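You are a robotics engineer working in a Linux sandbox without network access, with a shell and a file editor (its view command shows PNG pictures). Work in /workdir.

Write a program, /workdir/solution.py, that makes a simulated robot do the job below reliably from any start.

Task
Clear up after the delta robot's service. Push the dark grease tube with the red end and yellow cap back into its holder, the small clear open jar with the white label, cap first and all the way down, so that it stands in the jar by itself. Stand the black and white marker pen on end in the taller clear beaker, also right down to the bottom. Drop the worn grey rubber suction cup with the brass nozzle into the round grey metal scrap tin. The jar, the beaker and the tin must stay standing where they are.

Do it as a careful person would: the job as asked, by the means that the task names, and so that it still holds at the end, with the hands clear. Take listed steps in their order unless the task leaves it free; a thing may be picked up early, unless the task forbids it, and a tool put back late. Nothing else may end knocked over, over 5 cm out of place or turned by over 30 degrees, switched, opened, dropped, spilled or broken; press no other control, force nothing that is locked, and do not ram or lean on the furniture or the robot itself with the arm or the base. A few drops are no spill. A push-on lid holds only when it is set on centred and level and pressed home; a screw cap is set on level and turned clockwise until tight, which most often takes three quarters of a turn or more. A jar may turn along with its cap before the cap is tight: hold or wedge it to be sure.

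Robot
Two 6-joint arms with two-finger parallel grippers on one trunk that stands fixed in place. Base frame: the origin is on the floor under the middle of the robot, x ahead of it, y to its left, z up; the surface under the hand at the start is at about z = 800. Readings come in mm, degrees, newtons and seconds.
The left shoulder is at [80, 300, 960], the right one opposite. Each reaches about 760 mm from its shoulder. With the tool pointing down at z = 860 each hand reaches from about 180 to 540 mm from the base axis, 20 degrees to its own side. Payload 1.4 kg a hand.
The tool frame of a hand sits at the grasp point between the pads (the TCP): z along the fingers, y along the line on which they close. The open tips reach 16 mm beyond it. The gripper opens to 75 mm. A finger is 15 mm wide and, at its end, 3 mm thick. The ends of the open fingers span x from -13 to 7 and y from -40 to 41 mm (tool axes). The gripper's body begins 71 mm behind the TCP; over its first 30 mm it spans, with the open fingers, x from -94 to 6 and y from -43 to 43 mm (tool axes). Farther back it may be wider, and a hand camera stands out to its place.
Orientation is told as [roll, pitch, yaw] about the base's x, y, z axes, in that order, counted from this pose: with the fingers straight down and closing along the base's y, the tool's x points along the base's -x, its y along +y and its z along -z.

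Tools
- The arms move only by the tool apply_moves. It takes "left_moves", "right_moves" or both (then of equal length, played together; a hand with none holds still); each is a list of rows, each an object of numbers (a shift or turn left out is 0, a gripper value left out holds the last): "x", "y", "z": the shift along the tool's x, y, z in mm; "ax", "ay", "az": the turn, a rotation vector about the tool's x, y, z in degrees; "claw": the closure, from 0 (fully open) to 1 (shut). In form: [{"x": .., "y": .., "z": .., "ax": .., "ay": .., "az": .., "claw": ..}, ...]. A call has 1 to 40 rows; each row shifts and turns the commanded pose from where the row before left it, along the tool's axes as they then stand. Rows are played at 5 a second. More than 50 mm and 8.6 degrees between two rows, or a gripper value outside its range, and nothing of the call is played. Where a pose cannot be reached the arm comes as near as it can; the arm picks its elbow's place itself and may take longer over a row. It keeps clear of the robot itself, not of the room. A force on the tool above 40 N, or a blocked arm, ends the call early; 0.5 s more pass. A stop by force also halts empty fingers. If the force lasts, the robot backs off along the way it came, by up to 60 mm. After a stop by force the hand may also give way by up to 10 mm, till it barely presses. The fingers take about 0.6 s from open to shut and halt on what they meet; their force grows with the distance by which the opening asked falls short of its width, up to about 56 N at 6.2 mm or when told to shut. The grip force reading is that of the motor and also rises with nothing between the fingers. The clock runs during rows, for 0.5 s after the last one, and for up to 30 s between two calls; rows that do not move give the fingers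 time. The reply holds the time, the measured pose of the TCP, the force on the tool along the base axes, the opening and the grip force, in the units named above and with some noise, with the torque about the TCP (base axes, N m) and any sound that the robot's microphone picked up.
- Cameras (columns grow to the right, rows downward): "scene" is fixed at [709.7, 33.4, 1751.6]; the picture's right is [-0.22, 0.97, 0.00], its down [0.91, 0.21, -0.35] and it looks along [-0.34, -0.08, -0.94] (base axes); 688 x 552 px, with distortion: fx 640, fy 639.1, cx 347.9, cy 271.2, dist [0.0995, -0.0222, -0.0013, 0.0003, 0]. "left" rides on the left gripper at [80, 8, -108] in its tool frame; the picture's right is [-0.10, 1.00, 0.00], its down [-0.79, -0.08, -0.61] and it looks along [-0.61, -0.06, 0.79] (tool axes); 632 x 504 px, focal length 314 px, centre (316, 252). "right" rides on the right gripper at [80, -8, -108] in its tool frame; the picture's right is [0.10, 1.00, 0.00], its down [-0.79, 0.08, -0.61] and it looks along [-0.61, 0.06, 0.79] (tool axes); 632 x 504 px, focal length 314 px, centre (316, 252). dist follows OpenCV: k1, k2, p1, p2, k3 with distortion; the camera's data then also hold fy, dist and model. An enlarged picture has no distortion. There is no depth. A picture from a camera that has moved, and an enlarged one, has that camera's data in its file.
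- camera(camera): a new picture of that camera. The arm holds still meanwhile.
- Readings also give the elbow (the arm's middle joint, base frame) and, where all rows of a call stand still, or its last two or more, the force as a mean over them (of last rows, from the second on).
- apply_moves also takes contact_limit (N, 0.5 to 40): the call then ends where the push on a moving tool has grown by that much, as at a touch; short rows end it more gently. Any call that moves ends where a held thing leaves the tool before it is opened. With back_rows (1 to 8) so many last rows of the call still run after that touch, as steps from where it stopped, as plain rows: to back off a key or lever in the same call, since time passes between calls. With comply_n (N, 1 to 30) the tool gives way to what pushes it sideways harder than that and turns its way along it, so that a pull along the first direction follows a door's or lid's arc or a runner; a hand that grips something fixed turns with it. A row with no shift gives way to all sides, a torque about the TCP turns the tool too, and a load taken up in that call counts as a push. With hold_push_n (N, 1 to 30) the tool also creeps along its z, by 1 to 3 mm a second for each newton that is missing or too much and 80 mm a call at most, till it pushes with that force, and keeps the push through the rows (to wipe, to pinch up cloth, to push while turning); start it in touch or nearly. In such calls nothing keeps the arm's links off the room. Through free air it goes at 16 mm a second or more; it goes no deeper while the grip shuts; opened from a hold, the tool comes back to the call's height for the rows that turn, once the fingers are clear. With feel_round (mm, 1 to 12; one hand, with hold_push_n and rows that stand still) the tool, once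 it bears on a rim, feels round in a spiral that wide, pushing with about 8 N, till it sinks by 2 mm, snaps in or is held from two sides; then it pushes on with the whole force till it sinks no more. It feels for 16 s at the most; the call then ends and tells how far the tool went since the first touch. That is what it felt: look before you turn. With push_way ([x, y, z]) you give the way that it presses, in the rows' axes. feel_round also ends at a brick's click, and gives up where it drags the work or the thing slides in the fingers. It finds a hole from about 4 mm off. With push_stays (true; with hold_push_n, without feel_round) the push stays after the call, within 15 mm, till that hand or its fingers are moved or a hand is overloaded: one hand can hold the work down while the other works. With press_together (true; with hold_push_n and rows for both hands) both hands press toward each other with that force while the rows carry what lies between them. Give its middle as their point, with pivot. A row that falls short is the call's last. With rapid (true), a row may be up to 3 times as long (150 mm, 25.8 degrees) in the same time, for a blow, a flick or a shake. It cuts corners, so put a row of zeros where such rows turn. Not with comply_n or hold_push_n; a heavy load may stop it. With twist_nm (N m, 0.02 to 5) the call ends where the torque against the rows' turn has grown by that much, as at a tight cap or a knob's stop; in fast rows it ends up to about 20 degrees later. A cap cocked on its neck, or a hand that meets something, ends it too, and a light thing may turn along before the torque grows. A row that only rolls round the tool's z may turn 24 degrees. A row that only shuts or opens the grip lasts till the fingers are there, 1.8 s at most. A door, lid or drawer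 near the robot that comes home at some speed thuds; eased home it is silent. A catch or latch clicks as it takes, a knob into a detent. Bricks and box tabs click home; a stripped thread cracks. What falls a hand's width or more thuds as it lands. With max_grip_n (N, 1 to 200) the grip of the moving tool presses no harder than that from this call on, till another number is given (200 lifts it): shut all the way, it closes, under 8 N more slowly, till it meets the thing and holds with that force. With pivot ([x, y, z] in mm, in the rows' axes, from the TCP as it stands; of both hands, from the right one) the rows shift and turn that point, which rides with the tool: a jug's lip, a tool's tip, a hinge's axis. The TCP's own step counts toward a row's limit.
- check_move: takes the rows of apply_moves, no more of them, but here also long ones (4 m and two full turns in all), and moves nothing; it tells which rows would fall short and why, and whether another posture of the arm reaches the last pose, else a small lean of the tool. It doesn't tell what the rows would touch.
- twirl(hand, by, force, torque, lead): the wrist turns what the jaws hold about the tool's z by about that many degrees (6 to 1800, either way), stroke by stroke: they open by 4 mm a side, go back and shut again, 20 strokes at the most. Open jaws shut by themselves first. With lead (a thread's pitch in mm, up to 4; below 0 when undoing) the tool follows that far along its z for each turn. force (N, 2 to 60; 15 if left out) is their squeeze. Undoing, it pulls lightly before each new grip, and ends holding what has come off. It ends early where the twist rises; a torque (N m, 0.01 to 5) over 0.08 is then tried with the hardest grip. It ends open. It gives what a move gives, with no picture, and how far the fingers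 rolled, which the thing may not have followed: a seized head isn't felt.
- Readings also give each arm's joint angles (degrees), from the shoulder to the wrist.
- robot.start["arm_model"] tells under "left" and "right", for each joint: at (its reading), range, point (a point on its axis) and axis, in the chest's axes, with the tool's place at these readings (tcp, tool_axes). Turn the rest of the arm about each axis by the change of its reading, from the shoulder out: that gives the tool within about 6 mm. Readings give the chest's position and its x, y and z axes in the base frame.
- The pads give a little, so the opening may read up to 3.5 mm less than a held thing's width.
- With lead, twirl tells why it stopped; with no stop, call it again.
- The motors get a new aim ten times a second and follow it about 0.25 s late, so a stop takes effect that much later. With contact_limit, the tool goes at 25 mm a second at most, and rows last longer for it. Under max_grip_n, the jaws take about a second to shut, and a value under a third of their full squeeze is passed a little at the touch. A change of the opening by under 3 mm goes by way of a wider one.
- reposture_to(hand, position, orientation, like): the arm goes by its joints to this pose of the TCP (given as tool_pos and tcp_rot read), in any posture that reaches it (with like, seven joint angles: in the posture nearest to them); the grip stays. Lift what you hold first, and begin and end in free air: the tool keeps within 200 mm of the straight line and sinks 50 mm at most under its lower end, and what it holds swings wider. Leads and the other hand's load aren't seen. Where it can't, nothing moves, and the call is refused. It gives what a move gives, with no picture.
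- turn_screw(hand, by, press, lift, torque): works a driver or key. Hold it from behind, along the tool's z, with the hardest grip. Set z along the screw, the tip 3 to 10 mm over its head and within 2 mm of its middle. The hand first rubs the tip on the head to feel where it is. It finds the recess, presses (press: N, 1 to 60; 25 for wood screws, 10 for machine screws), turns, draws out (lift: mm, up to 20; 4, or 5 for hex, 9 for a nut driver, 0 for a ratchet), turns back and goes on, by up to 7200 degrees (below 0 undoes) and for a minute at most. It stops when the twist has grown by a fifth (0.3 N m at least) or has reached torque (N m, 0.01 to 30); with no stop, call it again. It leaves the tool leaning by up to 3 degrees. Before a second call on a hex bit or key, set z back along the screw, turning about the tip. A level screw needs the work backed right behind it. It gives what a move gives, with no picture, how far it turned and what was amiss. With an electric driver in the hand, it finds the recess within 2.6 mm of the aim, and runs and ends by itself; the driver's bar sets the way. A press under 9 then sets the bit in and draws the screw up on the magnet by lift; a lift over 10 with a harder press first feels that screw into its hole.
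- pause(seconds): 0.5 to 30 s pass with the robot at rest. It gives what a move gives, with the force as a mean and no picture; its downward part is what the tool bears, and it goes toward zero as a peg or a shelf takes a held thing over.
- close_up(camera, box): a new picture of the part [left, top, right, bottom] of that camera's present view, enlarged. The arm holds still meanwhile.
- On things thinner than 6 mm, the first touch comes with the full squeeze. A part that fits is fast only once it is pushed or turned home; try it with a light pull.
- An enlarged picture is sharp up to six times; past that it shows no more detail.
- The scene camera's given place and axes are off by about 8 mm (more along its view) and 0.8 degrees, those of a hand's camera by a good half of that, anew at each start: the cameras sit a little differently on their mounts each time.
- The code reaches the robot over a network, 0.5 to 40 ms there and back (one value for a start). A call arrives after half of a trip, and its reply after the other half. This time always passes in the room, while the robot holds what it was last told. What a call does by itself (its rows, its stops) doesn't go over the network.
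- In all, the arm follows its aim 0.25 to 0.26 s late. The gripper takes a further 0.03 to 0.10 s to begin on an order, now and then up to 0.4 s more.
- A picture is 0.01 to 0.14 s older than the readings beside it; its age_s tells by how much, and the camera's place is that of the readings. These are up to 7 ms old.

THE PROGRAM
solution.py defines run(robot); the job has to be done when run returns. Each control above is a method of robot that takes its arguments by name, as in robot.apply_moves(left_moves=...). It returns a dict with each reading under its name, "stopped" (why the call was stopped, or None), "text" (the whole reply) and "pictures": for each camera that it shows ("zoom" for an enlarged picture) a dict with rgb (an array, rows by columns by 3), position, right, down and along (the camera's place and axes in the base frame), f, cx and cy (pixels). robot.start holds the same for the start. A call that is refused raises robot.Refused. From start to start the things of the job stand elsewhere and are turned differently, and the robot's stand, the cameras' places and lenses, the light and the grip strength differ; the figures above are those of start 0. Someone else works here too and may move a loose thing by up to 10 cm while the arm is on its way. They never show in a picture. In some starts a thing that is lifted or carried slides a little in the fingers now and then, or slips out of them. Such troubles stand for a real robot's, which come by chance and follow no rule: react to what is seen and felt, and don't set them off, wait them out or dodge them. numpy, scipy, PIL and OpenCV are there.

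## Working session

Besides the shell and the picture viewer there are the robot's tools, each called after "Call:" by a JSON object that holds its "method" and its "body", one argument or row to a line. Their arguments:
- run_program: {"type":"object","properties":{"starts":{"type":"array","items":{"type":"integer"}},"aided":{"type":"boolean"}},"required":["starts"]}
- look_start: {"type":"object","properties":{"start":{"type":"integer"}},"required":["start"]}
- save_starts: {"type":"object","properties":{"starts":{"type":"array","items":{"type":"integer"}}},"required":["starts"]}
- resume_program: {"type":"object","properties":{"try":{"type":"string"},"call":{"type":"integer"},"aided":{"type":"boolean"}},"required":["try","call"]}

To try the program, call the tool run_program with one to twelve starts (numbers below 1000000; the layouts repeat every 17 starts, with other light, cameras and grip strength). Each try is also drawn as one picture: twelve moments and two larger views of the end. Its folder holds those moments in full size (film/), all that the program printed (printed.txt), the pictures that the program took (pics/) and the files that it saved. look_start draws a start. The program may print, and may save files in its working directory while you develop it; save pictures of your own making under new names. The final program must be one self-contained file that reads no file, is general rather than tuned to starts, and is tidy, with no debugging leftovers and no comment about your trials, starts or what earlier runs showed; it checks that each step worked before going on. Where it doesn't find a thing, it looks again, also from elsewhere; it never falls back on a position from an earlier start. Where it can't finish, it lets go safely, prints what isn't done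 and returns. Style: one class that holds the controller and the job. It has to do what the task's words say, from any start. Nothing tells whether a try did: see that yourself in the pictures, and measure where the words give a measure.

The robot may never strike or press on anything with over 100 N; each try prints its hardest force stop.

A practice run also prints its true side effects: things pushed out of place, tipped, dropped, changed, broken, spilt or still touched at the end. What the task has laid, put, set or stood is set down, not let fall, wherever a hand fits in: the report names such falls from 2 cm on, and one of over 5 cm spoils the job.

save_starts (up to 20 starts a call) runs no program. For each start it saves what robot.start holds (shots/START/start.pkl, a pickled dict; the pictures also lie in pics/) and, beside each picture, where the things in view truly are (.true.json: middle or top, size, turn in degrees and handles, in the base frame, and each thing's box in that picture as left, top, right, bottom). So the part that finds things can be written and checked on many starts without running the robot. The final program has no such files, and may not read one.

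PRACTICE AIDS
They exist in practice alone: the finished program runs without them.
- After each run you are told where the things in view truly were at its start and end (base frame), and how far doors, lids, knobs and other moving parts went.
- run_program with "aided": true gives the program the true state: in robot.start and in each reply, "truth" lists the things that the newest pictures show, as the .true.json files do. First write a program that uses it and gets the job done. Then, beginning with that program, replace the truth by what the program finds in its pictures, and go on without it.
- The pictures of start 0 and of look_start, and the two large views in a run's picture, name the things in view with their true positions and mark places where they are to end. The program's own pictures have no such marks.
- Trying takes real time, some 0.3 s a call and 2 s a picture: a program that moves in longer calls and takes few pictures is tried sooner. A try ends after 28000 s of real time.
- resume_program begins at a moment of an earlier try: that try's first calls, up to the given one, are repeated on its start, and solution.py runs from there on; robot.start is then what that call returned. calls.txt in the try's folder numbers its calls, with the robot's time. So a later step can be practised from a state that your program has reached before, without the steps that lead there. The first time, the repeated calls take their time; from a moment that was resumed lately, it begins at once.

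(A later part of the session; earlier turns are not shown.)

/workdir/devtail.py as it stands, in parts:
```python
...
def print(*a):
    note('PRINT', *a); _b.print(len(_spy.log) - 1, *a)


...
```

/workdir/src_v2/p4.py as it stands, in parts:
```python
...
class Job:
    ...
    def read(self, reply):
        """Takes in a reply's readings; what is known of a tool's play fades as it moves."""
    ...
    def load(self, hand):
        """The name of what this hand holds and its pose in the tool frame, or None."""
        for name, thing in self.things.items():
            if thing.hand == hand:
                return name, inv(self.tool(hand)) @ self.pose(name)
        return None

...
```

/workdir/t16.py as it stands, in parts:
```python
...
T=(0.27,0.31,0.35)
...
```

View /workdir/runs/015_start48/film.png

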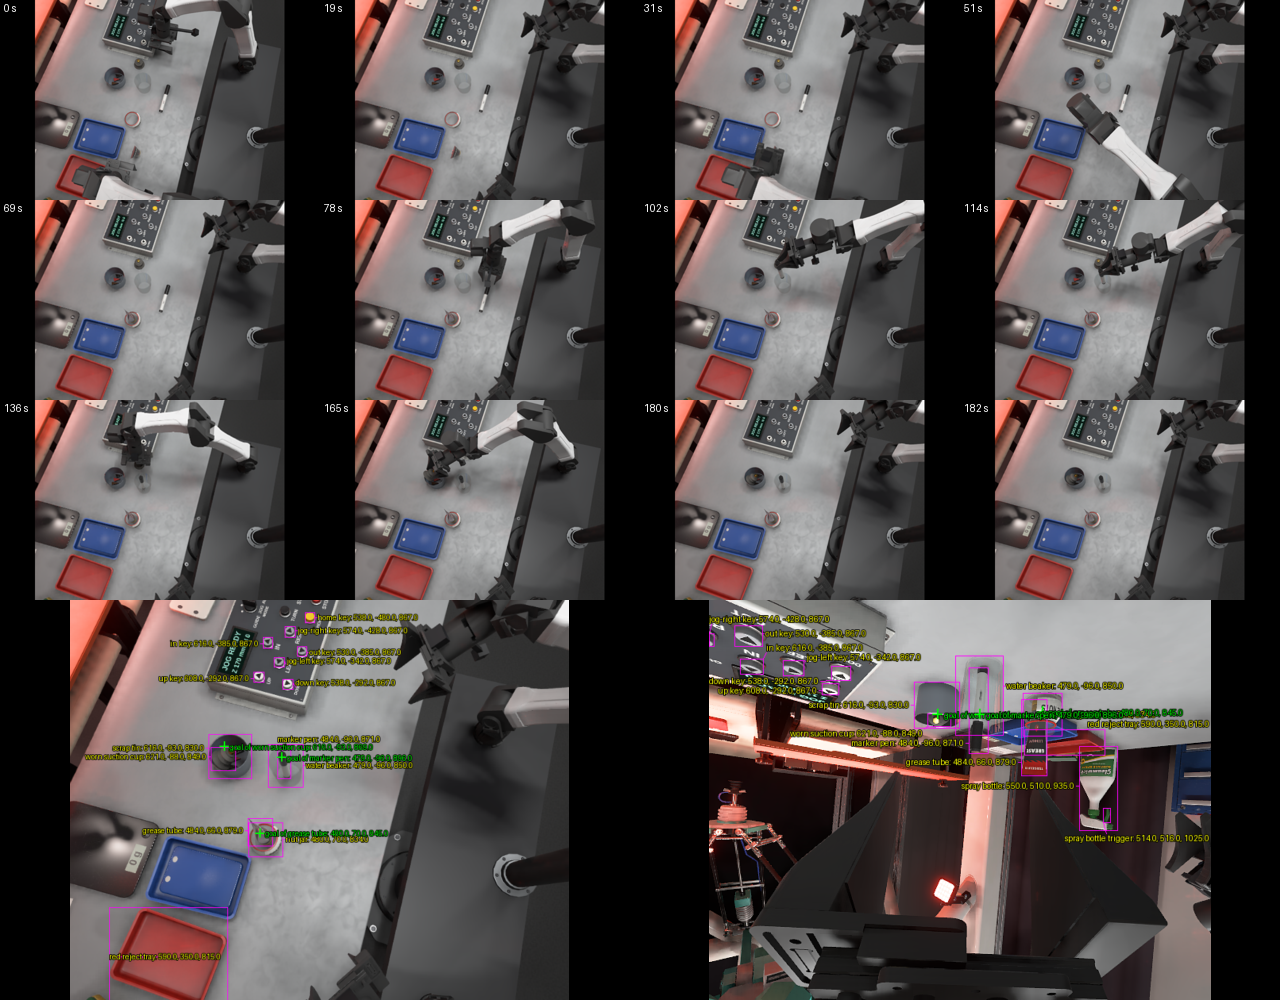

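```bash
cd /workdir && python3 - <<'E'
import pickle,glob,re,numpy as np
for r in sorted(glob.glob('runs/01[1235]_start*')):
    L=pickle.load(open(r+'/log.pkl','rb')); T={}
    for n,k,o in L:
        for t in o.get('truth',[]): T[t['name']]=t
    c,t=T['worn suction cup'],T['scrap tin']
    if np.hypot(*np.subtract(c['centre'],t['centre'])[:2])>30: continue
    txt=open(r+'/notes.txt').read()
    rel=re.findall(r'RELEASE cup .*tilt (\S+) truth \[(.*?)\]',txt)[-1]
    g=re.findall(r'GRASP cup .*\[\[(.*?)\]\]',txt)[-1]
    ch=T.get('tile chip',{}).get('centre')
    print(r[5:],'z',c['centre'][2],'tilt',c['tilt'],'size',c.get('size'),'| rel',rel[0],np.array(eval(rel[1]))-np.array(t['centre'])*[1,1,0],g.split()[1:])
E
ls runs/015_start48/pics | tail -5; grep -h HELD runs/015*/notes.txt | grep pen | awk '{print $0}' | sed -E 's/.*\[ *([-0-9.]+) +([-0-9.]+) +([-0-9.]+) *\] ([0-9]+)/\3/' | tr '\n' ' '
```

```text
011_start10 z 838.0 tilt 0 size [52.0, 52.0, 46.0] | rel 33/33 [  3.   3. 883.] ['10.', '-70.', '46.']
011_start11 z 838.0 tilt 0 size [52.0, 52.0, 46.0] | rel 28/24 [  3.   2. 884.] ['30.', '-70.', '46.']
011_start13 z 837.0 tilt 31 size [52.0, 52.0, 46.0] | rel 32/30 [  4.   2. 883.] ['40.', '-70.', '46.']
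011_start14 z 838.0 tilt 0 size [52.0, 52.0, 46.0] | rel 46/44 [  2.   3. 882.] ['40.', '-60.', '46.']
011_start4 z 837.0 tilt 21 size [52.0, 52.0, 46.0] | rel 34/32 [  1.   2. 883.] ['20.', '-60.', '60.']
011_start6 z 837.0 tilt 23 size [52.0, 52.0, 46.0] | rel 19/14 [  2.   2. 876.] ['20.', '-70.', '46.']
011_start8 z 837.0 tilt 13 size [52.0, 52.0, 46.0] | rel 30/28 [ -1.   0. 878.] ['20.', '-70.', '46.']
011_start9 z 838.0 tilt 0 size [52.0, 52.0, 46.0] | rel 20/20 [  2.   2. 881.] ['30.', '-70.', '46.']
012_start15 z 838.0 tilt 0 size [52.0, 52.0, 46.0] | rel 20/19 [  0.   0. 880.] ['20.', '-70.', '46.']
012_start17 z 834.0 tilt 20 size [52.0, 52.0, 46.0] | rel 32/30 [  1.   2. 884.] ['40.', '-70.', '46.']
012_start18 z 838.0 tilt 14 size [52.0, 52.0, 46.0] | rel 31/31 [  1.   1. 864.] ['30.', '-70.', '34.']
012_start19 z 838.0 tilt 0 size [52.0, 52.0, 46.0] | rel 36/34 [  0.   3. 879.] ['70.', '-70.', '46.']
012_start20 z 848.0 tilt 37 size [52.0, 52.0, 46.0] | rel 45/44 [  0.   1. 869.] ['0.', '-70.', '46.']
012_start21 z 838.0 tilt 0 size [52.0, 52.0, 46.0] | rel 36/35 [ -2.   1. 882.] ['20.', '-50.', '46.']
012_start22 z 837.0 tilt 30 size [52.0, 52.0, 46.0] | rel 30/29 [  0.   2. 882.] ['20.', '-70.', '46.']
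012_start25 z 838.0 tilt 0 size [52.0, 52.0, 46.0] | rel 32/30 [ -1.   1. 881.] ['20.', '-70.', '46.']
012_start7 z 838.0 tilt 0 size [52.0, 52.0, 46.0] | rel 24/20 [  2.  -1. 879.] ['30.', '-70.', '46.']
013_start15 z 838.0 tilt 0 size [52.0, 52.0, 46.0] | rel 27/27 [  1.   1. 880.] ['20.', '-70.', '46.']
013_start17 z 834.0 tilt 19 size [52.0, 52.0, 46.0] | rel 31/30 [ -1.   0. 882.] ['40.', '-70.', '46.']
013_start18 z 836.0 tilt 28 size [52.0, 52.0, 46.0] | rel 30/30 [  2.  -1. 903.] ['40.', '-70.', '60.']
013_start22 z 838.0 tilt 0 size [52.0, 52.0, 46.0] | rel 32/33 [  0.   0. 883.] ['20.', '-70.', '46.']
013_start23 z 837.0 tilt 96 size [52.0, 52.0, 46.0] | rel 101/100 [  3.   2. 885.] ['20.', '-70.', '60.']
013_start24 z 838.0 tilt 0 size [52.0, 52.0, 46.0] | rel 21/20 [  2.   1. 880.] ['30.', '-70.', '46.']
013_start26 z 838.0 tilt 0 size [52.0, 52.0, 46.0] | rel 22/20 [  4.   0. 881.] ['30.', '-70.', '46.']
015_start37 z 838.0 tilt 19 size [52.0, 52.0, 46.0] | rel 46/45 [ -1.   0. 885.] ['0.', '-70.', '46.']
015_start38 z 838.0 tilt 9 size [52.0, 52.0, 46.0] | rel 32/30 [  2.   2. 882.] ['20.', '-60.', '60.']
015_start39 z 838.0 tilt 0 size [52.0, 52.0, 46.0] | rel 26/25 [  3.   1. 881.] ['10.', '-70.', '46.']
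015_start40 z 838.0 tilt 0 size [52.0, 52.0, 46.0] | rel 18/15 [  1.   1. 873.] ['20.', '-70.', '46.']
015_start41 z 838.0 tilt 0 size [52.0, 52.0, 46.0] | rel 22/20 [  3.   1. 880.] ['30.', '-70.', '46.']
015_start42 z 834.0 tilt 19 size [52.0, 52.0, 46.0] | rel 31/29 [ -1.   1. 881.] ['20.', '-70.', '46.']
015_start43 z 838.0 tilt 0 size [52.0, 52.0, 46.0] | rel 22/20 [  1.  -1. 880.] ['30.', '-70.', '46.']
015_start44 z 838.0 tilt 0 size [52.0, 52.0, 46.0] | rel 30/29 [ -2.  -1. 877.] ['10.', '-70.', '46.']
015_start45 z 838.0 tilt 0 size [52.0, 52.0, 46.0] | rel 31/30 [  0.  -1. 881.] ['30.', '-70.', '46.']
015_start46 z 835.0 tilt 21 size [52.0, 52.0, 46.0] | rel 31/30 [  2.   2. 883.] ['0.', '-70.', '46.']
015_start47 z 838.0 tilt 0 size [52.0, 52.0, 46.0] | rel 26/27 [  6.   3. 886.] ['40.', '-70.', '46.']
015_start48 z 849.0 tilt 51 size [52.0, 52.0, 46.0] | rel 56/55 [  2.   3. 883.] ['40.', '-60.', '46.']
170_zoom.png
171_scene.json
171_scene.png
172_zoom.json
172_zoom.png
7. 7. 7.1 6.9 9.6 10.6 11.1 11.7 8.9 9.1 9.1 9. 8.3 8.2 8.6 8.8 7.3 7.4 7.3 7.5 8.8 8.8 8.7 8.6 8.1 8. 7.5 7.5 8.5 8.4 8.1 8.5 8.6 8.9 9.7 9.6 8.6 8.3 8.3 8.3 8. 7.9 8.1 8.6 7.4 7.4 8.1 8.5 
```

```bash
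cd /workdir && ls && cat build.sh && wc -l src/*.py && cat src/p1.py
```

```text
base.py
build.sh
cmp.py
dev.py
devtail.py
drop.py
e1.py
e2.py
e3.py
e4.py
ed.py
kin.py
lib.py
mont.py
pics
rp.py
runs
sh.sh
shots
solution.py
src
src_v1
src_v2
start0
t1.py
t10.py
t11.py
t12.py
t13.py
t14.py
t15.py
t16.py
t17.py
t18.py
t19.py
t2.py
t20.py
t21.py
t22.py
t23.py
t3.py
t30.py
t31.py
t32.py
t33.py
t34.py
t35.py
t36.py
t37.py
t38.py
t39.py
t4.py
t40.py
t5.py
t6.py
t7.py
t8.py
t8b.py
t9.py
tc.py
tf.py
tg.py
tk.py
tmp
tp.py
vis.py
#!/bin/bash
cd /workdir; cat src/p1.py src/p2.py src/p3.py src/p4.py src/p5.py > solution.py
[ "$1" = final ] || cat devtail.py >> solution.py
python3 -c "import ast;ast.parse(open('/workdir/solution.py').read())"
  277 src/p1.py
  313 src/p2.py
   91 src/p3.py
  382 src/p4.py
  482 src/p5.py
 1545 total
"""Stands the grease tube in its jar and the marker pen in the beaker, and drops the suction cup into the scrap tin.

Things are found by matching the edges of their shapes in the pictures. One Kalman filter holds their poses
together with the errors of the cameras and the arms. Grasps, set-down poses and paths are chosen by reach and
clearance. Each thing is checked in the fingers on its way and in its holder afterwards, and is tried anew if need be.
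Lengths are in mm, angles in degrees, poses are 4 x 4 matrices.
"""
from contextlib import suppress
from functools import lru_cache
from itertools import islice
from types import SimpleNamespace as Record

import cv2
import numpy as np
from scipy.spatial.transform import Rotation

TABLE = 800.0
WORKSPACE = ((245, 830), (-400, 400))
HANDS = {"left": 1, "right": -1}
HOLDERS = {"tube": "jar", "pen": "beaker", "cup": "tin"}
FLOOR = 4.0  # The thickness of a holder's floor.
FULL_GAP = 75.0
HAND_CAMERA = (84, 0, -113)  # The middle of its housing, in the tool frame.
UP = np.array([0.0, 0.0, 1.0])
DOWNWARD = np.diag([-1.0, 1.0, -1.0])

# Solids round their own z: (z, half width, half thickness, paint from here on).
SHAPES = {
    "tube": [(0, 14.5, 14.5, "yellow"), (21.1, 14.5, 14.5, "print"), (22.1, 15.1, 15.1, "print"),
             (45, 15.4, 15.3, "print"), (65, 17.1, 13.9, "print"), (100, 21.3, 6.7, "print"), (118, 22, 2.6, "print"),
             (129.3, 22.6, 1.3, "red"), (150, 23.8, 0.7, "red")],
    "pen": [(0, 7.1, 7.1, "black"), (3, 9, 9, "black"), (48.7, 8.8, 8.8, "white"), (48.8, 8.4, 8.4, "white"),
            (127.2, 8.2, 8.2, "black"), (135, 8, 8, "black")],
    "cup": [(0, 26, 26, "grey"), (1, 26, 26, "grey"), (9, 15, 15, "grey"), (15.3, 20, 20, "grey"), (22, 15, 15, "grey"),
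            (27.2, 19.5, 19.5, "grey"), (34, 11, 11, "grey"), (36.5, 11, 11, "grey"), (36.6, 6.1, 6.1, "yellow"),
            (46, 5.8, 5.8, "yellow")],
    "jar": [(0, 33, 33, "glass"), (8, 36, 36, "glass"), (42, 36, 36, "glass"), (54, 27.5, 27.5, "glass"),
            (68, 27.5, 27.5, "glass")],
    "beaker": [(0, 30.7, 30.7, "glass"), (99.5, 38, 38, "glass")],
    "tin": [(0, 44.1, 44.1, "grey"), (60, 44.4, 44.4, "grey")],
}
# The jar's red ring (radius, height), and how high the wall of each holder hides what is behind it.
JAR_RING = (29.1, 52.5)
OPAQUE_WALL = {"jar": 50, "beaker": 0, "tin": 60}
# The outline of a finger as its own camera sees it: x, y beyond the pad, z in the tool frame.
FINGER = np.array([[8.5, 21.9, -52.2], [7.9, 12.9, -29.0], [7.2, 7.0, -13.0], [6.9, 2.4, 14.5], [5.9, 0.0, 14.7],
                   [-4.0, -0.2, 14.0], [-16.7, -0.4, -1.4], [-31.7, 0.7, -17.8]])
# What an edge is looked for in: darkness, redness, yellowness, a step of either sign, a red line.
DARK, RED, YELLOW, EITHER, LINE = range(5)
FAINT = (0.12, 0.05, 0.05, 0.1, 0.1)
MIX = np.array([[-1 / 3, -1 / 3, -1 / 3], [1, -1, 0], [0.3, 0.7, -1]], np.float32)
# The least score of a match that is believed.
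GOOD = {"tube": 0.42, "pen": 0.55, "cup": 0.45, "jar": 0.4, "beaker": 0.6, "tin": 0.38}

# The control panel's top, with how far its case and its keys reach beyond that top's edges.
PANEL = Record(width=239, height=62, rim=7, corners=((9, 10, 2), (-17, -16, 14)))
# The map on which the trays are marked.
MAP_CORNER, MAP_SHAPE, MAP_CELL, TRAY_HEIGHT = np.array([320, -200]), (130, 200), 4, 32
# The arms keep out of the table's far corners, beyond this x and y, which the cameras do not watch.
FAR_CORNER = 430

LINK_MASSES = (0, 1.4, 1.0, 0.45, 0.4, 0.7)
# Mean and deviation of each arm's errors: its camera's mount, its foot, its joints' zeros, their give under
# the arm's weight (degrees for each N m), and the play of the tool, which changes as the arm moves.
ARM_ERRORS = {
    "mount": (np.zeros(6), [2.7, 2.7, 6, 0.35, 0.35, 0.35]),
    "foot": ([0, 0, 0, 0, -0.5, 0], [6, 6, 6, 0.7, 0.7, 0.6]),
    "zeros": (np.zeros(6), [0.3, 0.8, 1.7, 1.7, 1.7, 1.7]),
    "give": ([0, 0.04, 0.06, 0.2, 0.65, 0], [0.01, 0.1, 0.12, 0.3, 0.45, 0.4]),
    "play": (np.zeros(6), [2, 2, 2, 0.25, 0.25, 0.25]),
}
# Deviations of the scene camera's pose, and of a held thing's pose after a grasp and after a slide.
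SCENE_ERRORS, HELD_DOUBT, SLID_DOUBT = (9, 9, 18, 0.9, 0.9, 0.9), (2, 1, 2, 2, 3, 2), (7, 1.5, 7, 2, 6, 2)

# Where along its axis a thing may be held, and with what force.
HOLDS = {"tube": (105,), "pen": (18, 117), "cup": (30, 21)}
CRAMPED_HOLDS = {"tube": (12, 45, 75), "pen": (10, 25, 45, 68, 90, 110, 125), "cup": (21, 30)}
SQUEEZE = {"tube": 25, "pen": 30, "cup": 25}
# How a thing may lean and how far over its holder's floor it may be let go, and how much the fingers then open.
LEANS = {"tube": (0,), "pen": (-15, -7, 0, 7, 15), "cup": range(-110, 31, 10)}
DROPS = {"tube": (0,), "pen": (0,), "cup": (12, 22, 34, 46, 60)}
RELEASE = {"tube": 30, "pen": 24, "cup": 14}
# Where an approach begins: short of a grasp, and over a holder's rim. How far a thing is pushed home.
STANDOFF, HOVER, PRESS = 70, 40, 6
ATTEMPTS = 8


# Poses

def unit(v):
    return v / (np.linalg.norm(v, axis=-1, keepdims=True) + 1e-12)


def frame(turn=np.eye(3), place=(0, 0, 0)):
    pose = np.zeros(np.broadcast_shapes(np.shape(turn)[:-2], np.shape(place)[:-1]) + (4, 4))
    pose[..., :3, :3], pose[..., :3, 3], pose[..., 3, 3] = turn, place, 1
    return pose


def turned(vectors):
    """The poses that turn by these rotation vectors."""
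    matrices = Rotation.from_rotvec(np.reshape(vectors, (-1, 3)), degrees=True).as_matrix()
    return frame(matrices.reshape(np.shape(vectors)[:-1] + (3, 3)))


def about(axis, degrees):
    return turned(np.multiply.outer(degrees, np.eye(3)["xyz".index(axis)]))


def shifted(vectors):
    return frame(place=vectors)


def twist(v):
    """The pose of a shift and a rotation vector."""
    return shifted(v[..., :3]) @ turned(v[..., 3:])


def untwist(pose):
    turn = Rotation.from_matrix(pose[..., :3, :3].reshape(-1, 3, 3)).as_rotvec(degrees=True)
    return np.concatenate([pose[..., :3, 3], turn.reshape(pose.shape[:-2] + (3,))], -1)


def inv(pose):
    return np.linalg.inv(pose)


def apply(pose, points):
    points = np.asarray(points, float)
    if points.ndim == 1:
        return pose[..., :3, :3] @ points + pose[..., :3, 3]
    return points @ np.swapaxes(pose[..., :3, :3], -1, -2) + pose[..., None, :3, 3]


def around(point, motion):
    """The motion, made about a point instead of the origin."""
    return shifted(point) @ motion @ shifted(-point)


def pointing(heading, pitch):
    """The tool with its fingers closing level, leaning by pitch from straight down towards heading."""
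    return about("z", heading) @ about("y", -np.asarray(pitch, float)) @ frame(DOWNWARD)


def between(start, end, shares):
    """Poses on the straight way from start to end."""
    return start @ twist(np.multiply.outer(shares, untwist(inv(start) @ end)))


def bearing(v):
    return np.degrees(np.arctan2(v[1], v[0]))


def apart(a, b):
    """The distance and the angle between poses."""
    step = untwist(inv(a) @ b)
    return np.linalg.norm(step[..., :3], axis=-1), np.linalg.norm(step[..., 3:], axis=-1)


def way_along(path):
    """The way covered up to each pose of a path; a degree counts as 5 mm."""
    shifts, angles = apart(path[:-1], path[1:])
    return np.r_[0, np.cumsum(np.maximum(shifts, 5 * angles) + 1e-6)]


def paced(path, way, pace):
    """Poses along a path that are about pace apart, and closer together at both ends."""
    ramp = np.minimum(np.arange(1, way[-1] // pace + 3), 2.5)
    marks = np.cumsum(np.minimum(ramp, ramp[::-1]))
    places = np.interp(marks / marks[-1] * way[-1], way, np.arange(len(way)))
    before = np.minimum(places.astype(int), len(way) - 2)
    return path[before] @ twist((places - before)[:, None] * untwist(inv(path[before]) @ path[before + 1]))


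# Shapes

@lru_cache
def profile(name):
    """The heights, half widths and half thicknesses of a shape."""
    return np.array([row[:3] for row in SHAPES[name]], float).T


def length(name):
    return SHAPES[name][-1][0]


def middle(name):
    """The point that a thing is turned about; for the fingers it lies between the pads."""
    return UP * (length(name) / 2 if name in SHAPES else -10)


def extent(name):
    """The radius of the ball round a thing's middle that holds it."""
    z, wide, _ = profile(name)
    return np.hypot(z - z[-1] / 2, wide).max()


def circle(z, wide, thick, count):
    """Points on an ellipse round z and their tangents."""
    a = np.arange(count) * 2 * np.pi / count
    return (np.c_[wide * np.cos(a), thick * np.sin(a), np.full(count, z)],
            unit(np.c_[-wide * np.sin(a), thick * np.cos(a), np.zeros(count)]))


def march(name, eye, points, step):
    """Walks through a shape along the rays from eye: distance, height and radius as a share of the shape's."""
    z, wide, thick = profile(name)
    rays = unit(points - eye)
    far = ((middle(name) - eye) * rays).sum(1)[:, None] + np.arange(-extent(name), extent(name), step)
    x, y, h = (eye[i] + rays[:, i, None] * far for i in range(3))
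    radius = np.hypot(x / np.interp(h, z, wide), y / np.interp(h, z, thick))
    return far, h, np.where((h >= 0) & (h <= z[-1]), radius, np.inf)


def paint_seen(name, eye, points):
    """The row of SHAPES that the rays from eye through the points meet first, or -1."""
    _, h, radius = march(name, eye, points, 0.8)
    first = h[np.arange(len(h)), (radius <= 1).argmax(1)]
    return np.where(radius.min(1) <= 1, np.searchsorted(profile(name)[0], first, "right") - 1, -1)


def hides(name, eye, points):
    """Which of the points a thing hides from eye, all in its own axes."""
    if name == "panel":
        return (distance_to_panel(np.linspace(eye, points, 60)) == 0).any(0)
    far, h, radius = march(name, eye, points, 2.0)
    solid = (radius <= 1) & (far < np.linalg.norm(points - eye, axis=1)[:, None] - 2)
    if name in OPAQUE_WALL:
        solid &= (radius > 0.93) & (h < OPAQUE_WALL[name])
    return solid.any(1)


def distance_to(name, points):
    """How far points, given in a thing's axes, are from it; a holder counts as its wall."""
    z, wide, thick = profile(name)
    x, y, h = np.abs(points[..., 0]), points[..., 1], points[..., 2]
    nearest = np.inf
    for offset in (-12, 0, 12) if name in ("cup", "jar") else (0,):
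        level = np.clip(h + offset, 0, z[-1])
        radius = np.interp(level, z, thick)
        beside = np.hypot(np.maximum(x - np.interp(level, z, wide - thick), 0), y) - radius
        nearest = np.minimum(nearest, np.hypot(beside if name in OPAQUE_WALL else np.maximum(beside, 0), h - level))
    return nearest


def filling(name):
    """Balls (x, y, z, radius) that roughly fill a thing."""
    z, wide, thick = profile(name)
    heights = np.linspace(10, z[-1] - 8, int(z[-1] / 14))
    radii = np.maximum(np.interp(heights, z, thick), 19 if name == "cup" else 6)
    sides = np.maximum(np.interp(heights, z, wide) - radii, 0)
    return np.unique(np.concatenate([np.c_[way * sides, 0 * sides, heights, radii] for way in (1, -1)]) + 0.0, axis=0)


def lowest(name, pose):
    """The height of a thing's lowest point."""
    rings = np.concatenate([circle(*row, 16)[0] for row in profile(name).T])
    return apply(pose, rings)[..., 2].min(-1)


def resting(name):
    """The poses in which a thing may rest on the table, with its middle over the origin."""
    standing, lying = np.eye(4)[None], about("z", np.arange(0, 360, 6 if name == "pen" else 10))
    poses = {"tube": [about("z", np.arange(0, 180, 20)), lying @ about("x", 96)],
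             "pen": [lying @ about("x", 90), np.stack([np.eye(4), about("x", 180)])],
             "cup": [standing, lying[::2] @ about("x", 103)]}.get(name, [standing])
    poses = [group @ shifted(-middle(name)) for group in poses]
    return [shifted(np.outer(TABLE - lowest(name, group), UP)) @ group for group in poses]


def settled(name, pose):
    """The pose put down on the table, and upright if it nearly is."""
    if abs(pose[2, 2]) > 0.95:
        pose = shifted(pose[:3, 3]) @ about("z", bearing(pose[:3, 0])) @ about("x", 0 if pose[2, 2] > 0 else 180)
    return shifted(UP * (TABLE - lowest(name, pose))) @ pose
```

```bash
cd /workdir && cat src/p5.py
```

```text
    def look(self, camera, *names):
        """Takes a picture, learns from it, and tells for each named thing what check does."""
        view = self.picture(camera)
        self.learn(view, skip=names)
        return [self.check(view, name) for name in names]

    def search(self, name):
        """Looks for a thing in a new view of the scene, with any load moved aside, then from each free hand."""
        for hand in filter(self.load, HANDS):
            self.step_aside(hand)
        if self.find(self.picture("scene"), name):
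            return True
        for hand in self.free_hands():
            side = HANDS[hand]
            for y, heading in ((75, 45), (225, 15)):
                self.travel(hand, shifted([400, side * y, 1070]) @ pointing(-side * heading, 30), FULL_GAP)
                view = self.picture(hand)
                self.learn(view)
                if self.find(view, name):
                    break
            self.park(hand)
            if name in self.things or self.find(self.picture("scene"), name):
                return True
        return False

    def survey(self, *needed):
        """Brings the things on the table up to date; the needed ones have to be found."""
        view, parked = self.picture("scene"), not any(map(self.load, HANDS))
        if parked:
            self.panel = panel_in(view, self.camera("scene"))
        for name in ("jar", "tin", "cup", "pen", "tube", "beaker"):
            if name in self.put_away or self.holding(name):
                continue
            if name not in self.things or self.check(view, name) == "gone":
                self.find(view, name)
        if parked:
            self.trays = trays_in(view, self.camera("scene"), {name: self.pose(name) for name in self.things})
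        for name in needed:
            if name not in self.things and not self.search(name):
                raise RuntimeError(f"the {name} is not to be seen")
        for name in self.put_away:
            if HOLDERS[name] in self.things and apart(self.pose(name), self.pose(HOLDERS[name]))[0] > 150:
                self.presume_inside(name)

    def presume_inside(self, name):
        """Believes a thing to stand in its holder, so that the arms keep clear of it there."""
        self.believe(name, raised(self.pose(HOLDERS[name]), FLOOR), (10, 10, 3, 10, 10, 90))

    def is_inside(self, name):
        """Whether a thing is seen down in its holder."""
        holder = HOLDERS[name]
        self.presume_inside(name)
        if name == "cup":
            return dark_spot(self.picture("scene", holder), self.in_camera("scene", holder, self.state)) > 13
        poses, deviations = poses_inside(name, self.pose(holder))
        for camera in ("scene", *HANDS):
            for score, pose in self.candidates(self.picture(camera, name), name, poses, deviations, scaled=False)[:1]:
                if score > GOOD[name] and stands_inside(name, pose, self.pose(holder)):
                    self.believe(name, pose, (3, 3, 3, 3, 3, 3))
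                    return True
        return False

    # Moving

    def joint_room(self, hand, angles):
        """How far an arm is from the limits of its joints; a degree counts as 2 mm."""
        return 2 * slack(self.arms[hand], angles - self.state[self.slots[hand, "zeros"]])

    def room(self, hand, tools, gap, load=None):
        """The clearance of an arm and its load at these tool poses, from all things and from its own limits."""
        arm = self.arms[hand]
        angles = solve(arm, tools)
        off_shoulder = np.linalg.norm(apply(tools, HAND_CAMERA) - arm.points[1], axis=-1) - 75
        room = np.minimum(self.joint_room(hand, angles), off_shoulder)
        reached = room > -5
        if reached.any():
            parts = arm_parts(arm, angles[reached], gap)
            if load:
                parts.append(placed(tools[reached] @ load[1], filling(load[0])))
            room[reached] = np.minimum(room[reached], self.clearance(hand, np.concatenate(parts, -2)))
        return room

    def clearance(self, hand, balls):
        """How far the balls of an arm are from the table, all that is on it and the other hand.

        The fingertips, which are the smallest balls, may come down to the table.
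        """
        points, (x, y, z, radii) = balls[..., :3], np.moveaxis(balls, -1, 0)
        distances = [z - TABLE + 12 * (radii < 6), np.hypot(*np.maximum([FAR_CORNER - x, FAR_CORNER - abs(y)], 0))]
        for name, thing in self.things.items():
            if thing.hand != hand:
                distances.append(distance_to(name, apply(inv(self.pose(name)), points)))
        if self.trays is not None:
            cells = np.clip((points[..., :2] - MAP_CORNER) // MAP_CELL, 0, np.subtract(MAP_SHAPE, 1)).astype(int)
            distances.append(np.hypot(self.trays[cells[..., 0], cells[..., 1]], np.maximum(z - TABLE - TRAY_HEIGHT, 0)))
            distances.append(distance_to_panel(apply(inv(self.panel), points)))
        other = self.tool(other_hand(hand))
        for centre, radius in (([-10, 0, -20], 60), ([-44, 0, -110], 85), (HAND_CAMERA, 35)):
            distances.append(np.linalg.norm(points - apply(other, centre), axis=-1) - radius)
        return (np.min(distances, 0) - radii).min(-1)

    def play(self, hand, aims, gap=None, rest=1, **options):
        """Sends the arm through these aims; gives why it stopped early, or None."""
        steps = untwist(inv(np.stack([self.aim[hand], *aims])[:-1]) @ aims)
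        rows = [dict(zip(("x", "y", "z", "ax", "ay", "az"), step.tolist())) for step in steps]
        rows += [{} for _ in range(rest)]
        if gap is not None:
            rows[0]["claw"] = float(np.clip(1 - gap / FULL_GAP, 0, 1))
        for first in range(0, len(rows), 40):
            reply = self.robot.apply_moves(**{hand + "_moves": rows[first:first + 40]}, **options)
            self.read(reply)
            stopped = reply["stopped"] or next((key for key in reply if "out of reach" in key), None)
            if stopped:
                self.aim[hand] = self.reading[hand]
                return stopped
        self.aim[hand] = aims[-1]
        return None

    def follow(self, hand, path, pace, gap=None, exact=True):
        """Takes the tool along true poses at pace mm a row, then corrects for the soft joints if it has to be exact.

        On a short way the aim keeps the lead that it has over the reading.
        """
        wanted = self.reading_for(hand, path[-1])
        way = way_along(path)
        most = np.repeat([10, 2], 3) * (way[-1] < 120)
        lead = twist(np.clip(untwist(inv(self.reading[hand]) @ self.aim[hand]), -most, most))
        aims = path @ between(inv(path[0]) @ self.aim[hand], inv(path[-1]) @ wanted @ lead, way / way[-1])
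        stopped = self.play(hand, paced(aims, way, pace), gap)
        for _ in range(3 if exact else 0):
            shift, angle = apart(self.reading[hand], wanted)
            if stopped or shift < 1.2 and angle < 0.8 or shift > 20 or angle > 6:
                break
            stopped = self.play(hand, (self.aim[hand] @ inv(self.reading[hand]) @ wanted)[None])
        if stopped or apart(self.reading[hand], wanted)[0] > 25:
            raise RuntimeError(f"the {hand} arm did not get where it should: {stopped or 'it fell short'}")

    def go(self, hand, goal, pace=12, **options):
        """Goes straight to a pose."""
        self.follow(hand, between(self.tool(hand), goal, np.array([0, 1])), pace, **options)

    def retreat(self, hand, goal):
        """Backs a hand away towards a pose, as far as it gets."""
        with suppress(RuntimeError):
            self.go(hand, goal, exact=False)

    def travel(self, hand, goal, gap=None):
        """Goes to a pose by the shortest of many arcs that keeps clear of everything."""
        arm, load, shares = self.arms[hand], self.load(hand), np.linspace(0, 1, 33)
        ends = np.stack([self.tool(hand), goal])
        line = tool_at(arm, np.linspace(*solve(arm, ends), len(shares)))
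        line = line @ between(*(inv(line[[0, -1]]) @ ends), shares)
        width = self.gap[hand] if load else max(self.gap[hand], gap or 0)
        first, last = self.room(hand, ends, width, load)
        wanted = np.minimum(np.minimum(first + 100 * shares, last + 100 * (1 - shares)) - 2, 36 if load else 28)
        early, late, back, aside = grid(*[(0, 30, 70, 130, 200)] * 2, (0, -50, -120), (0, -90, 90))
        order = np.argsort(early + late + 1.5 * abs(back) + 2 * abs(aside))
        humps = 6.75 * np.stack([shares * (1 - shares) ** 2, shares ** 2 * (1 - shares)])
        best = np.inf, None
        for batch in np.array_split(order, 9):
            level = np.multiply.outer(np.c_[back, aside][batch], humps.sum(0) / 1.69)
            paths = shifted(np.stack([level[:, 0], level[:, 1], np.c_[early, late][batch] @ humps], -1)) @ line
            lacks = np.maximum(wanted - self.room(hand, paths, width, load), 0).max(1).round()
            best = min(best, (lacks.min(), paths[lacks.argmin()]), key=lambda entry: entry[0])
            if best[0] == 0:
                break
        if self.room(hand, best[1], width, load).min() < min(first - 5, last - 5, 6):
            raise RuntimeError(f"there is no clear way for the {hand} arm")
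        self.follow(hand, best[1], 18 if load else 28, gap, exact=False)

    def park(self, hand):
        """Takes a hand out of the way, to where its camera overlooks the table."""
        goal = shifted([255, 280 * HANDS[hand], 1020]) @ pointing(-35 * HANDS[hand], 52)
        if apart(self.tool(hand), goal)[0] > 25:
            self.travel(hand, goal, None if self.load(hand) else FULL_GAP)

    def step_aside(self, hand):
        """Takes a hand and its load to its own side of the table."""
        tool = self.tool(hand)
        x, y, turn = grid((380, 420, 460), HANDS[hand] * np.array([180, 240]), (-30, 0, 30))
        tools = shifted(np.c_[x, y, np.full(len(x), tool[2, 3])]) @ about("z", turn) @ frame(tool[:3, :3])
        self.travel(hand, tools[self.room(hand, tools, self.gap[hand], self.load(hand)).argmax()])

    def set_gap(self, hand, gap, force=200):
        self.play(hand, self.aim[hand][None], gap, rest=3, max_grip_n=force)

    # The job

    def settings(self, hand, name, held):
        """The ways to set a held thing into its holder, as (cost, heading, lean, drop), cheapest first."""
        holder = self.pose(HOLDERS[name])
        heading, lean, drop = grid(np.arange(-120, 121, 10), LEANS[name], DROPS[name])
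        tools = setting_pose(name, held, holder, heading, lean, drop)
        rise = length(HOLDERS[name]) + HOVER - drop
        ways = np.stack([tools, raised(tools, rise / 2), raised(tools, rise), withdrawn(tools)])
        room = self.room(hand, ways, width_in(name, held) + RELEASE[name]).min(0)
        tilt = np.degrees(np.arccos(np.minimum(abs((tools @ held)[:, 2, 2]), 1)))
        costs = crowding(room) + self.strain(hand, tools) + 0.25 * drop + tilt * (0.06 if name == "cup" else 0.5)
        return [(costs[i], heading[i], lean[i], drop[i]) for i in np.argsort(costs) if room[i] > 3]

    def strain(self, hand, tools):
        """A cost for an arm that reaches far, a wrist that is swung or rolled far, and a pose that was tried before."""
        angles = solve(self.arms[hand], tools) - self.arms[hand].at
        costs = 0.03 * abs(angles[..., 4]) + 0.015 * abs(angles[..., 5]) + 0.05 * np.maximum(15 - angles[..., 2], 0)
        for pose in self.tried[hand]:
            shift, angle = apart(pose, tools)
            costs += 6 * ((shift < 20) & (angle < 14))
        return costs

    def grasps(self, hand, name, cramped):
        """The ways to take a thing; cramped ones open less, lean sideways or hold it elsewhere."""
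        pose = self.pose(name)
        standing = abs(pose[2, 2]) > 0.8
        rolls = (-25, -12, 0, 12, 25) if cramped and (name == "cup" or not standing) else (0,)
        holds, spares = (CRAMPED_HOLDS[name], (11,)) if cramped else (HOLDS[name], (32, 22))
        heading, pitch, roll, hold, spare = grid(headings_for(name, pose), np.arange(-45, 61, 5), rolls, holds, spares)
        tools = grasp_pose(name, pose, heading, pitch, roll, hold)
        helds = inv(tools) @ pose
        widths = np.array([width_in(name, held) for held in helds])
        gaps, room = np.minimum(widths.round() + spare, FULL_GAP), np.zeros(len(tools))
        ways = backed(tools, [[0], [25], [STANDOFF]])
        for gap in np.unique(gaps):
            room[gaps == gap] = self.room(hand, ways[:, gaps == gap], gap).min(0)
        possible = (room > (-4 if cramped else 3)) & (self.joint_room(hand, solve(self.arms[hand], ways)).min(0) > 6)
        costs = crowding(room) + self.strain(hand, tools)
        costs += 0.3 * (widths + abs(roll)) + 0.1 * abs(pitch - 40 * standing)
        if name == "cup":
            askew = abs(helds[:, 1, 2])
            costs += askew * (30 - 24 * askew) + 6 * (hold != HOLDS[name][0 if standing else 1])
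        return [Record(cost=costs[i], hand=hand, heading=heading[i], pitch=pitch[i], roll=roll[i], hold=hold[i],
                       gap=gaps[i], held=helds[i]) for i in np.flatnonzero(possible)]

    def all_grasps(self, name, cramped=False):
        """The grasps of the free hands, cheapest first."""
        grasps = [grasp for hand in self.free_hands() for grasp in self.grasps(hand, name, cramped)]
        return sorted(grasps, key=lambda grasp: grasp.cost)

    def choose_grasp(self, name):
        """The grasp that is cheapest together with the setting down that it allows; that cost is infinite for none."""
        grasps = self.all_grasps(name)
        best, onward = (np.inf, grasps[0] if grasps else None), {}
        for grasp in grasps:
            if grasp.cost >= best[0]:
                break
            key = grasp.hand, grasp.hold, *np.round(grasp.held[:3, 2], 1)
            if key not in onward:
                onward[key] = min(self.settings(grasp.hand, name, grasp.held), default=[np.inf])[0]
            best = min(best, (grasp.cost + onward[key], grasp), key=lambda entry: entry[0])
        return best

    def grasp_now(self, name, grasp):
        """The pose of a grasp on the thing as it is now believed to lie."""
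        pose = self.pose(name)
        heading = min(headings_for(name, pose), key=lambda heading: abs((heading - grasp.heading + 180) % 360 - 180))
        return grasp_pose(name, pose, heading, grasp.pitch, grasp.roll, grasp.hold)

    def approach(self, name, grasp):
        """Closes in on a thing step by step, looking before each, till the open fingers are round it."""
        hand = grasp.hand
        planned = self.grasp_now(name, grasp)
        self.tried[hand].append(planned)
        self.travel(hand, backed(planned, STANDOFF), grasp.gap)
        for distance in (STANDOFF, 30, 0, 0):
            status, = self.look(hand, name)
            if distance == STANDOFF and status != "there":
                status, = self.look("scene", name)
            goal = self.grasp_now(name, grasp)
            shift, angle = apart(planned, goal)
            if status == "gone" or shift > (12 if distance == 0 else 40) or angle > 15:
                raise RuntimeError(f"the {name} is no longer where it was")
            planned = goal
            if apart(self.tool(hand), backed(goal, distance))[0] > (8 if distance else 2.5):
                self.go(hand, backed(goal, distance), exact=distance < STANDOFF)

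    def pick(self, name, grasp):
        """Takes a thing, makes sure that the fingers have it, and lifts it."""
        self.approach(name, grasp)
        hand, width = grasp.hand, width_in(name, grasp.held)
        self.set_gap(hand, min(width + 14, grasp.gap), SQUEEZE[name])
        self.set_gap(hand, 0, SQUEEZE[name])
        if not (self.gripping[hand] and width * 0.45 - 2 < self.gap[hand] < width + 16):
            self.set_gap(hand, grasp.gap)
            raise RuntimeError(f"the fingers did not close on the {name}")
        tool, self.taken_from[name], self.last_gap[hand] = self.tool(hand), self.pose(name), self.gap[hand]
        self.believe(name, centred(name, inv(tool) @ self.pose(name)), HELD_DOUBT, hand)
        lifts = np.stack([raised(tool, 35), raised(backed(tool, 25), 15)])
        room = self.room(hand, lifts, self.gap[hand], self.load(hand))
        self.go(hand, lifts[np.minimum(room, 10).argmax()], exact=False)

    def check_load(self, hand, name):
        """Makes sure that a thing is still held, and sees how it lies in the fingers now."""
        if not self.gripping[hand]:
            raise RuntimeError(f"the {name} has slipped out")
        self.loosen(name, (1, 0.2, 1, 0.5, 2, 0.5))
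        view = self.picture(hand)
        if name == "cup":
            self.check(view, name)
        elif abs(self.gap[hand] - self.last_gap[hand]) > 2 or self.check(view, name) == "gone":
            self.trace_slide(name, [view, self.picture(other_hand(hand)), self.picture("scene")])
        self.last_gap[hand] = self.gap[hand]
        return view

    def trace_slide(self, name, views):
        """Searches these views for how far the held tube or pen has slid or swung between the pads."""
        hand = self.holding(name)
        held = self.load(hand)[1]
        turn, slide = grid((0, *range(-90, 0, 15), *range(15, 91, 15)), (0, 18, 36))
        guesses = about("y", turn) @ shifted(np.outer(-slide, foot_of(name, held)[1])) @ held

        def support(guess):
            self.believe(name, guess, SLID_DOUBT, hand)
            return sum(found.seen * max(found.score - 0.3, 0) for found in (self.fit(view, name) for view in views))

        supports = np.array([support(guess) for guess in guesses]) - 0.0005 * (abs(turn) + slide)
        self.believe(name, guesses[supports.argmax()], SLID_DOUBT, hand)
        for view in sorted(views, key=lambda view: -self.fit(view, name).score):
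            self.check(view, name)

    def check_holder(self, view, holder):
        """Makes sure from a hand's view and the other cameras that a holder is where it is believed to be."""
        before = self.pose(holder)
        self.learn(view, skip=[name for name, thing in self.things.items() if thing.hand or name == holder])
        statuses = [self.check(view, holder), *self.look(other_hand(view.camera), holder), *self.look("scene", holder)]
        gone = statuses[2] == "gone" or "gone" in statuses and "there" not in statuses and holder != "beaker"
        if gone or apart(before, self.pose(holder))[0] > 15:
            raise RuntimeError(f"the {holder} is no longer where it was")

    def place(self, hand, name):
        """Brings a held thing over its holder, lowers it in step by step, looking before each, and lets go."""
        holder = HOLDERS[name]
        self.check_load(hand, name)
        held = self.load(hand)[1]
        ways = self.settings(hand, name, held)
        if not ways:
            self.put_down(hand, name)
            raise RuntimeError(f"the {name} cannot be brought into the {holder} as it was held")
        _, heading, lean, drop = ways[0]

        def target(height):
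            return setting_pose(name, self.load(hand)[1], self.pose(holder), heading, lean, height)

        rim = length(holder) - FLOOR
        self.tried[hand].append(target(drop))
        self.travel(hand, target(rim + HOVER))
        for height in (rim + 8, max(rim - 25, drop), max(drop, 2)):
            self.check_holder(self.check_load(hand, name), holder)
            if name != "cup" and apart(held, self.load(hand)[1])[1] > 12:
                raise RuntimeError(f"the {name} has swung in the fingers")
            if height > rim:
                self.go(hand, target(rim + 20), exact=False)
            self.go(hand, target(height), pace=8)
        if drop == 0:
            self.go(hand, raised(self.tool(hand), -PRESS), pace=4, exact=False)
        self.release(hand, name)
        self.put_away.add(name)

    def spot_for(self, hand, name):
        """The tool setting a held thing on a free spot as it rested before, if possible where it is easy to take."""
        held, before = self.load(hand)[1], self.taken_from[name]
        x, y, turn = grid(np.arange(370, 531, 40), np.arange(-240, 281, 40), np.arange(-90, 91, 30))
        centre = apply(before, middle(name)) * [1, 1, 0]
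        tools = shifted(np.c_[x, y, 0 * x]) @ about("z", turn) @ shifted(-centre) @ before @ inv(held)
        room = np.minimum(self.room(hand, raised(tools, 25), self.gap[hand], (name, held)),
                          self.room(hand, np.stack([tools, withdrawn(tools)]), self.gap[hand] + RELEASE[name]).min(0))
        order = np.argsort(crowding(room) + 0.02 * apart(self.tool(hand), tools)[0])
        tools, costs = tools[order[room[order] > 3]][:60:3], []
        if not len(tools):
            raise RuntimeError(f"there is no free spot for the {name}")
        for tool in tools if HOLDERS[name] in self.things else ():
            self.believe(name, tool @ held, np.ones(6))
            costs.append(self.choose_grasp(name)[0])
        self.believe(name, held, HELD_DOUBT, hand)
        return tools[np.argmin(costs or 0)]

    def put_down(self, hand, name):
        """Sets a held thing back on the table."""
        tool = self.spot_for(hand, name)
        self.travel(hand, raised(tool, 35))
        self.go(hand, raised(tool, 2), pace=8)
        self.go(hand, raised(self.tool(hand), -PRESS / 2), pace=4, exact=False)
        self.release(hand, name)

    def release(self, hand, name):
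        """Lets go of a thing and backs away from it."""
        pose = self.pose(name)
        self.set_gap(hand, self.gap[hand] + RELEASE[name])
        self.believe(name, pose, (4, 4, 3, 5, 5, 5))
        self.retreat(hand, withdrawn(self.tool(hand)))

    def recover(self):
        """Lifts a load clear of the holders, forgets one that is lost, and parks the free hands."""
        for hand in HANDS:
            if self.load(hand):
                name = self.load(hand)[0]
                self.retreat(hand, raised(self.tool(hand), max(TABLE + 125 - lowest(name, self.pose(name)), 1)))
                if self.gripping[hand]:
                    continue
                del self.things[name]
            tool = self.tool(hand)
            if tool[0, 3] > 290 and tool[2, 3] < 1000:
                self.retreat(hand, withdrawn(tool))
            self.park(hand)

    def is_done(self, name):
        """Looks over the table and tells whether a thing is in its holder."""
        self.recover()
        self.survey(HOLDERS[name])
        if name in self.things and name not in self.put_away:
            return False
        if self.is_inside(name):
            self.put_away.add(name)
            return True
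        self.put_away.discard(name)
        self.things.pop(name, None)
        return False

    def bring(self, name):
        """Takes a thing to its holder, from the table or from the hand that has it."""
        if name not in self.things:
            self.survey(name, HOLDERS[name])
        if not self.holding(name):
            grasp = self.choose_grasp(name)[1] or next(iter(self.all_grasps(name, cramped=True)), None)
            if grasp is None:
                raise RuntimeError(f"neither hand can get at the {name}")
            self.pick(name, grasp)
        hand = self.holding(name)
        self.place(hand, name)
        self.park(hand)

    def give_up(self, name):
        """Sets a thing down if it is still held, and clears the hands. A lost thing may be in its holder after all."""
        with suppress(*self.troubles):
            if self.holding(name):
                self.put_down(self.holding(name), name)
            self.recover()
        if name not in self.things and HOLDERS[name] in self.things:
            self.presume_inside(name)
            self.put_away.add(name)

    def stow(self, name):
        """Works at one thing till it is seen in its holder; gives what stood in the way if that fails."""
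        trouble = "it is not seen there"
        for attempts_left in range(ATTEMPTS, -1, -1):
            try:
                if self.trays is None:
                    self.prepare()
                if self.is_done(name):
                    return None
                if attempts_left:
                    self.bring(name)
            except self.troubles as error:
                trouble = str(error)
        self.give_up(name)
        return trouble

    def prepare(self):
        """Finds each hand's camera by its fingers, clears the view, and sees the table with all cameras."""
        for hand in HANDS:
            view = make_view(self.robot.start["pictures"][hand])
            view.camera = hand
            found = self.fit(view, "fingers")
            if found.score > 0.5:
                self.absorb(view, "fingers", found)
        for hand in HANDS:
            tool = self.tool(hand)
            self.go(hand, shifted([min(300 - tool[0, 3], 0), 0, 10]) @ tool, pace=25, exact=False)
            self.park(hand)
        self.survey()
        for hand in HANDS:
            self.look(hand)

    def run(self):
        """Stows the things in order, then makes sure that each is still in its holder."""
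        troubles = {name: self.stow(name) for name in HOLDERS}
        for name, holder in HOLDERS.items():
            trouble = troubles[name] or self.stow(name)
            if trouble:
                print(f"Not done: the {name} is not in the {holder}: {trouble}.")


def run(robot):
    Job(robot).run()
```

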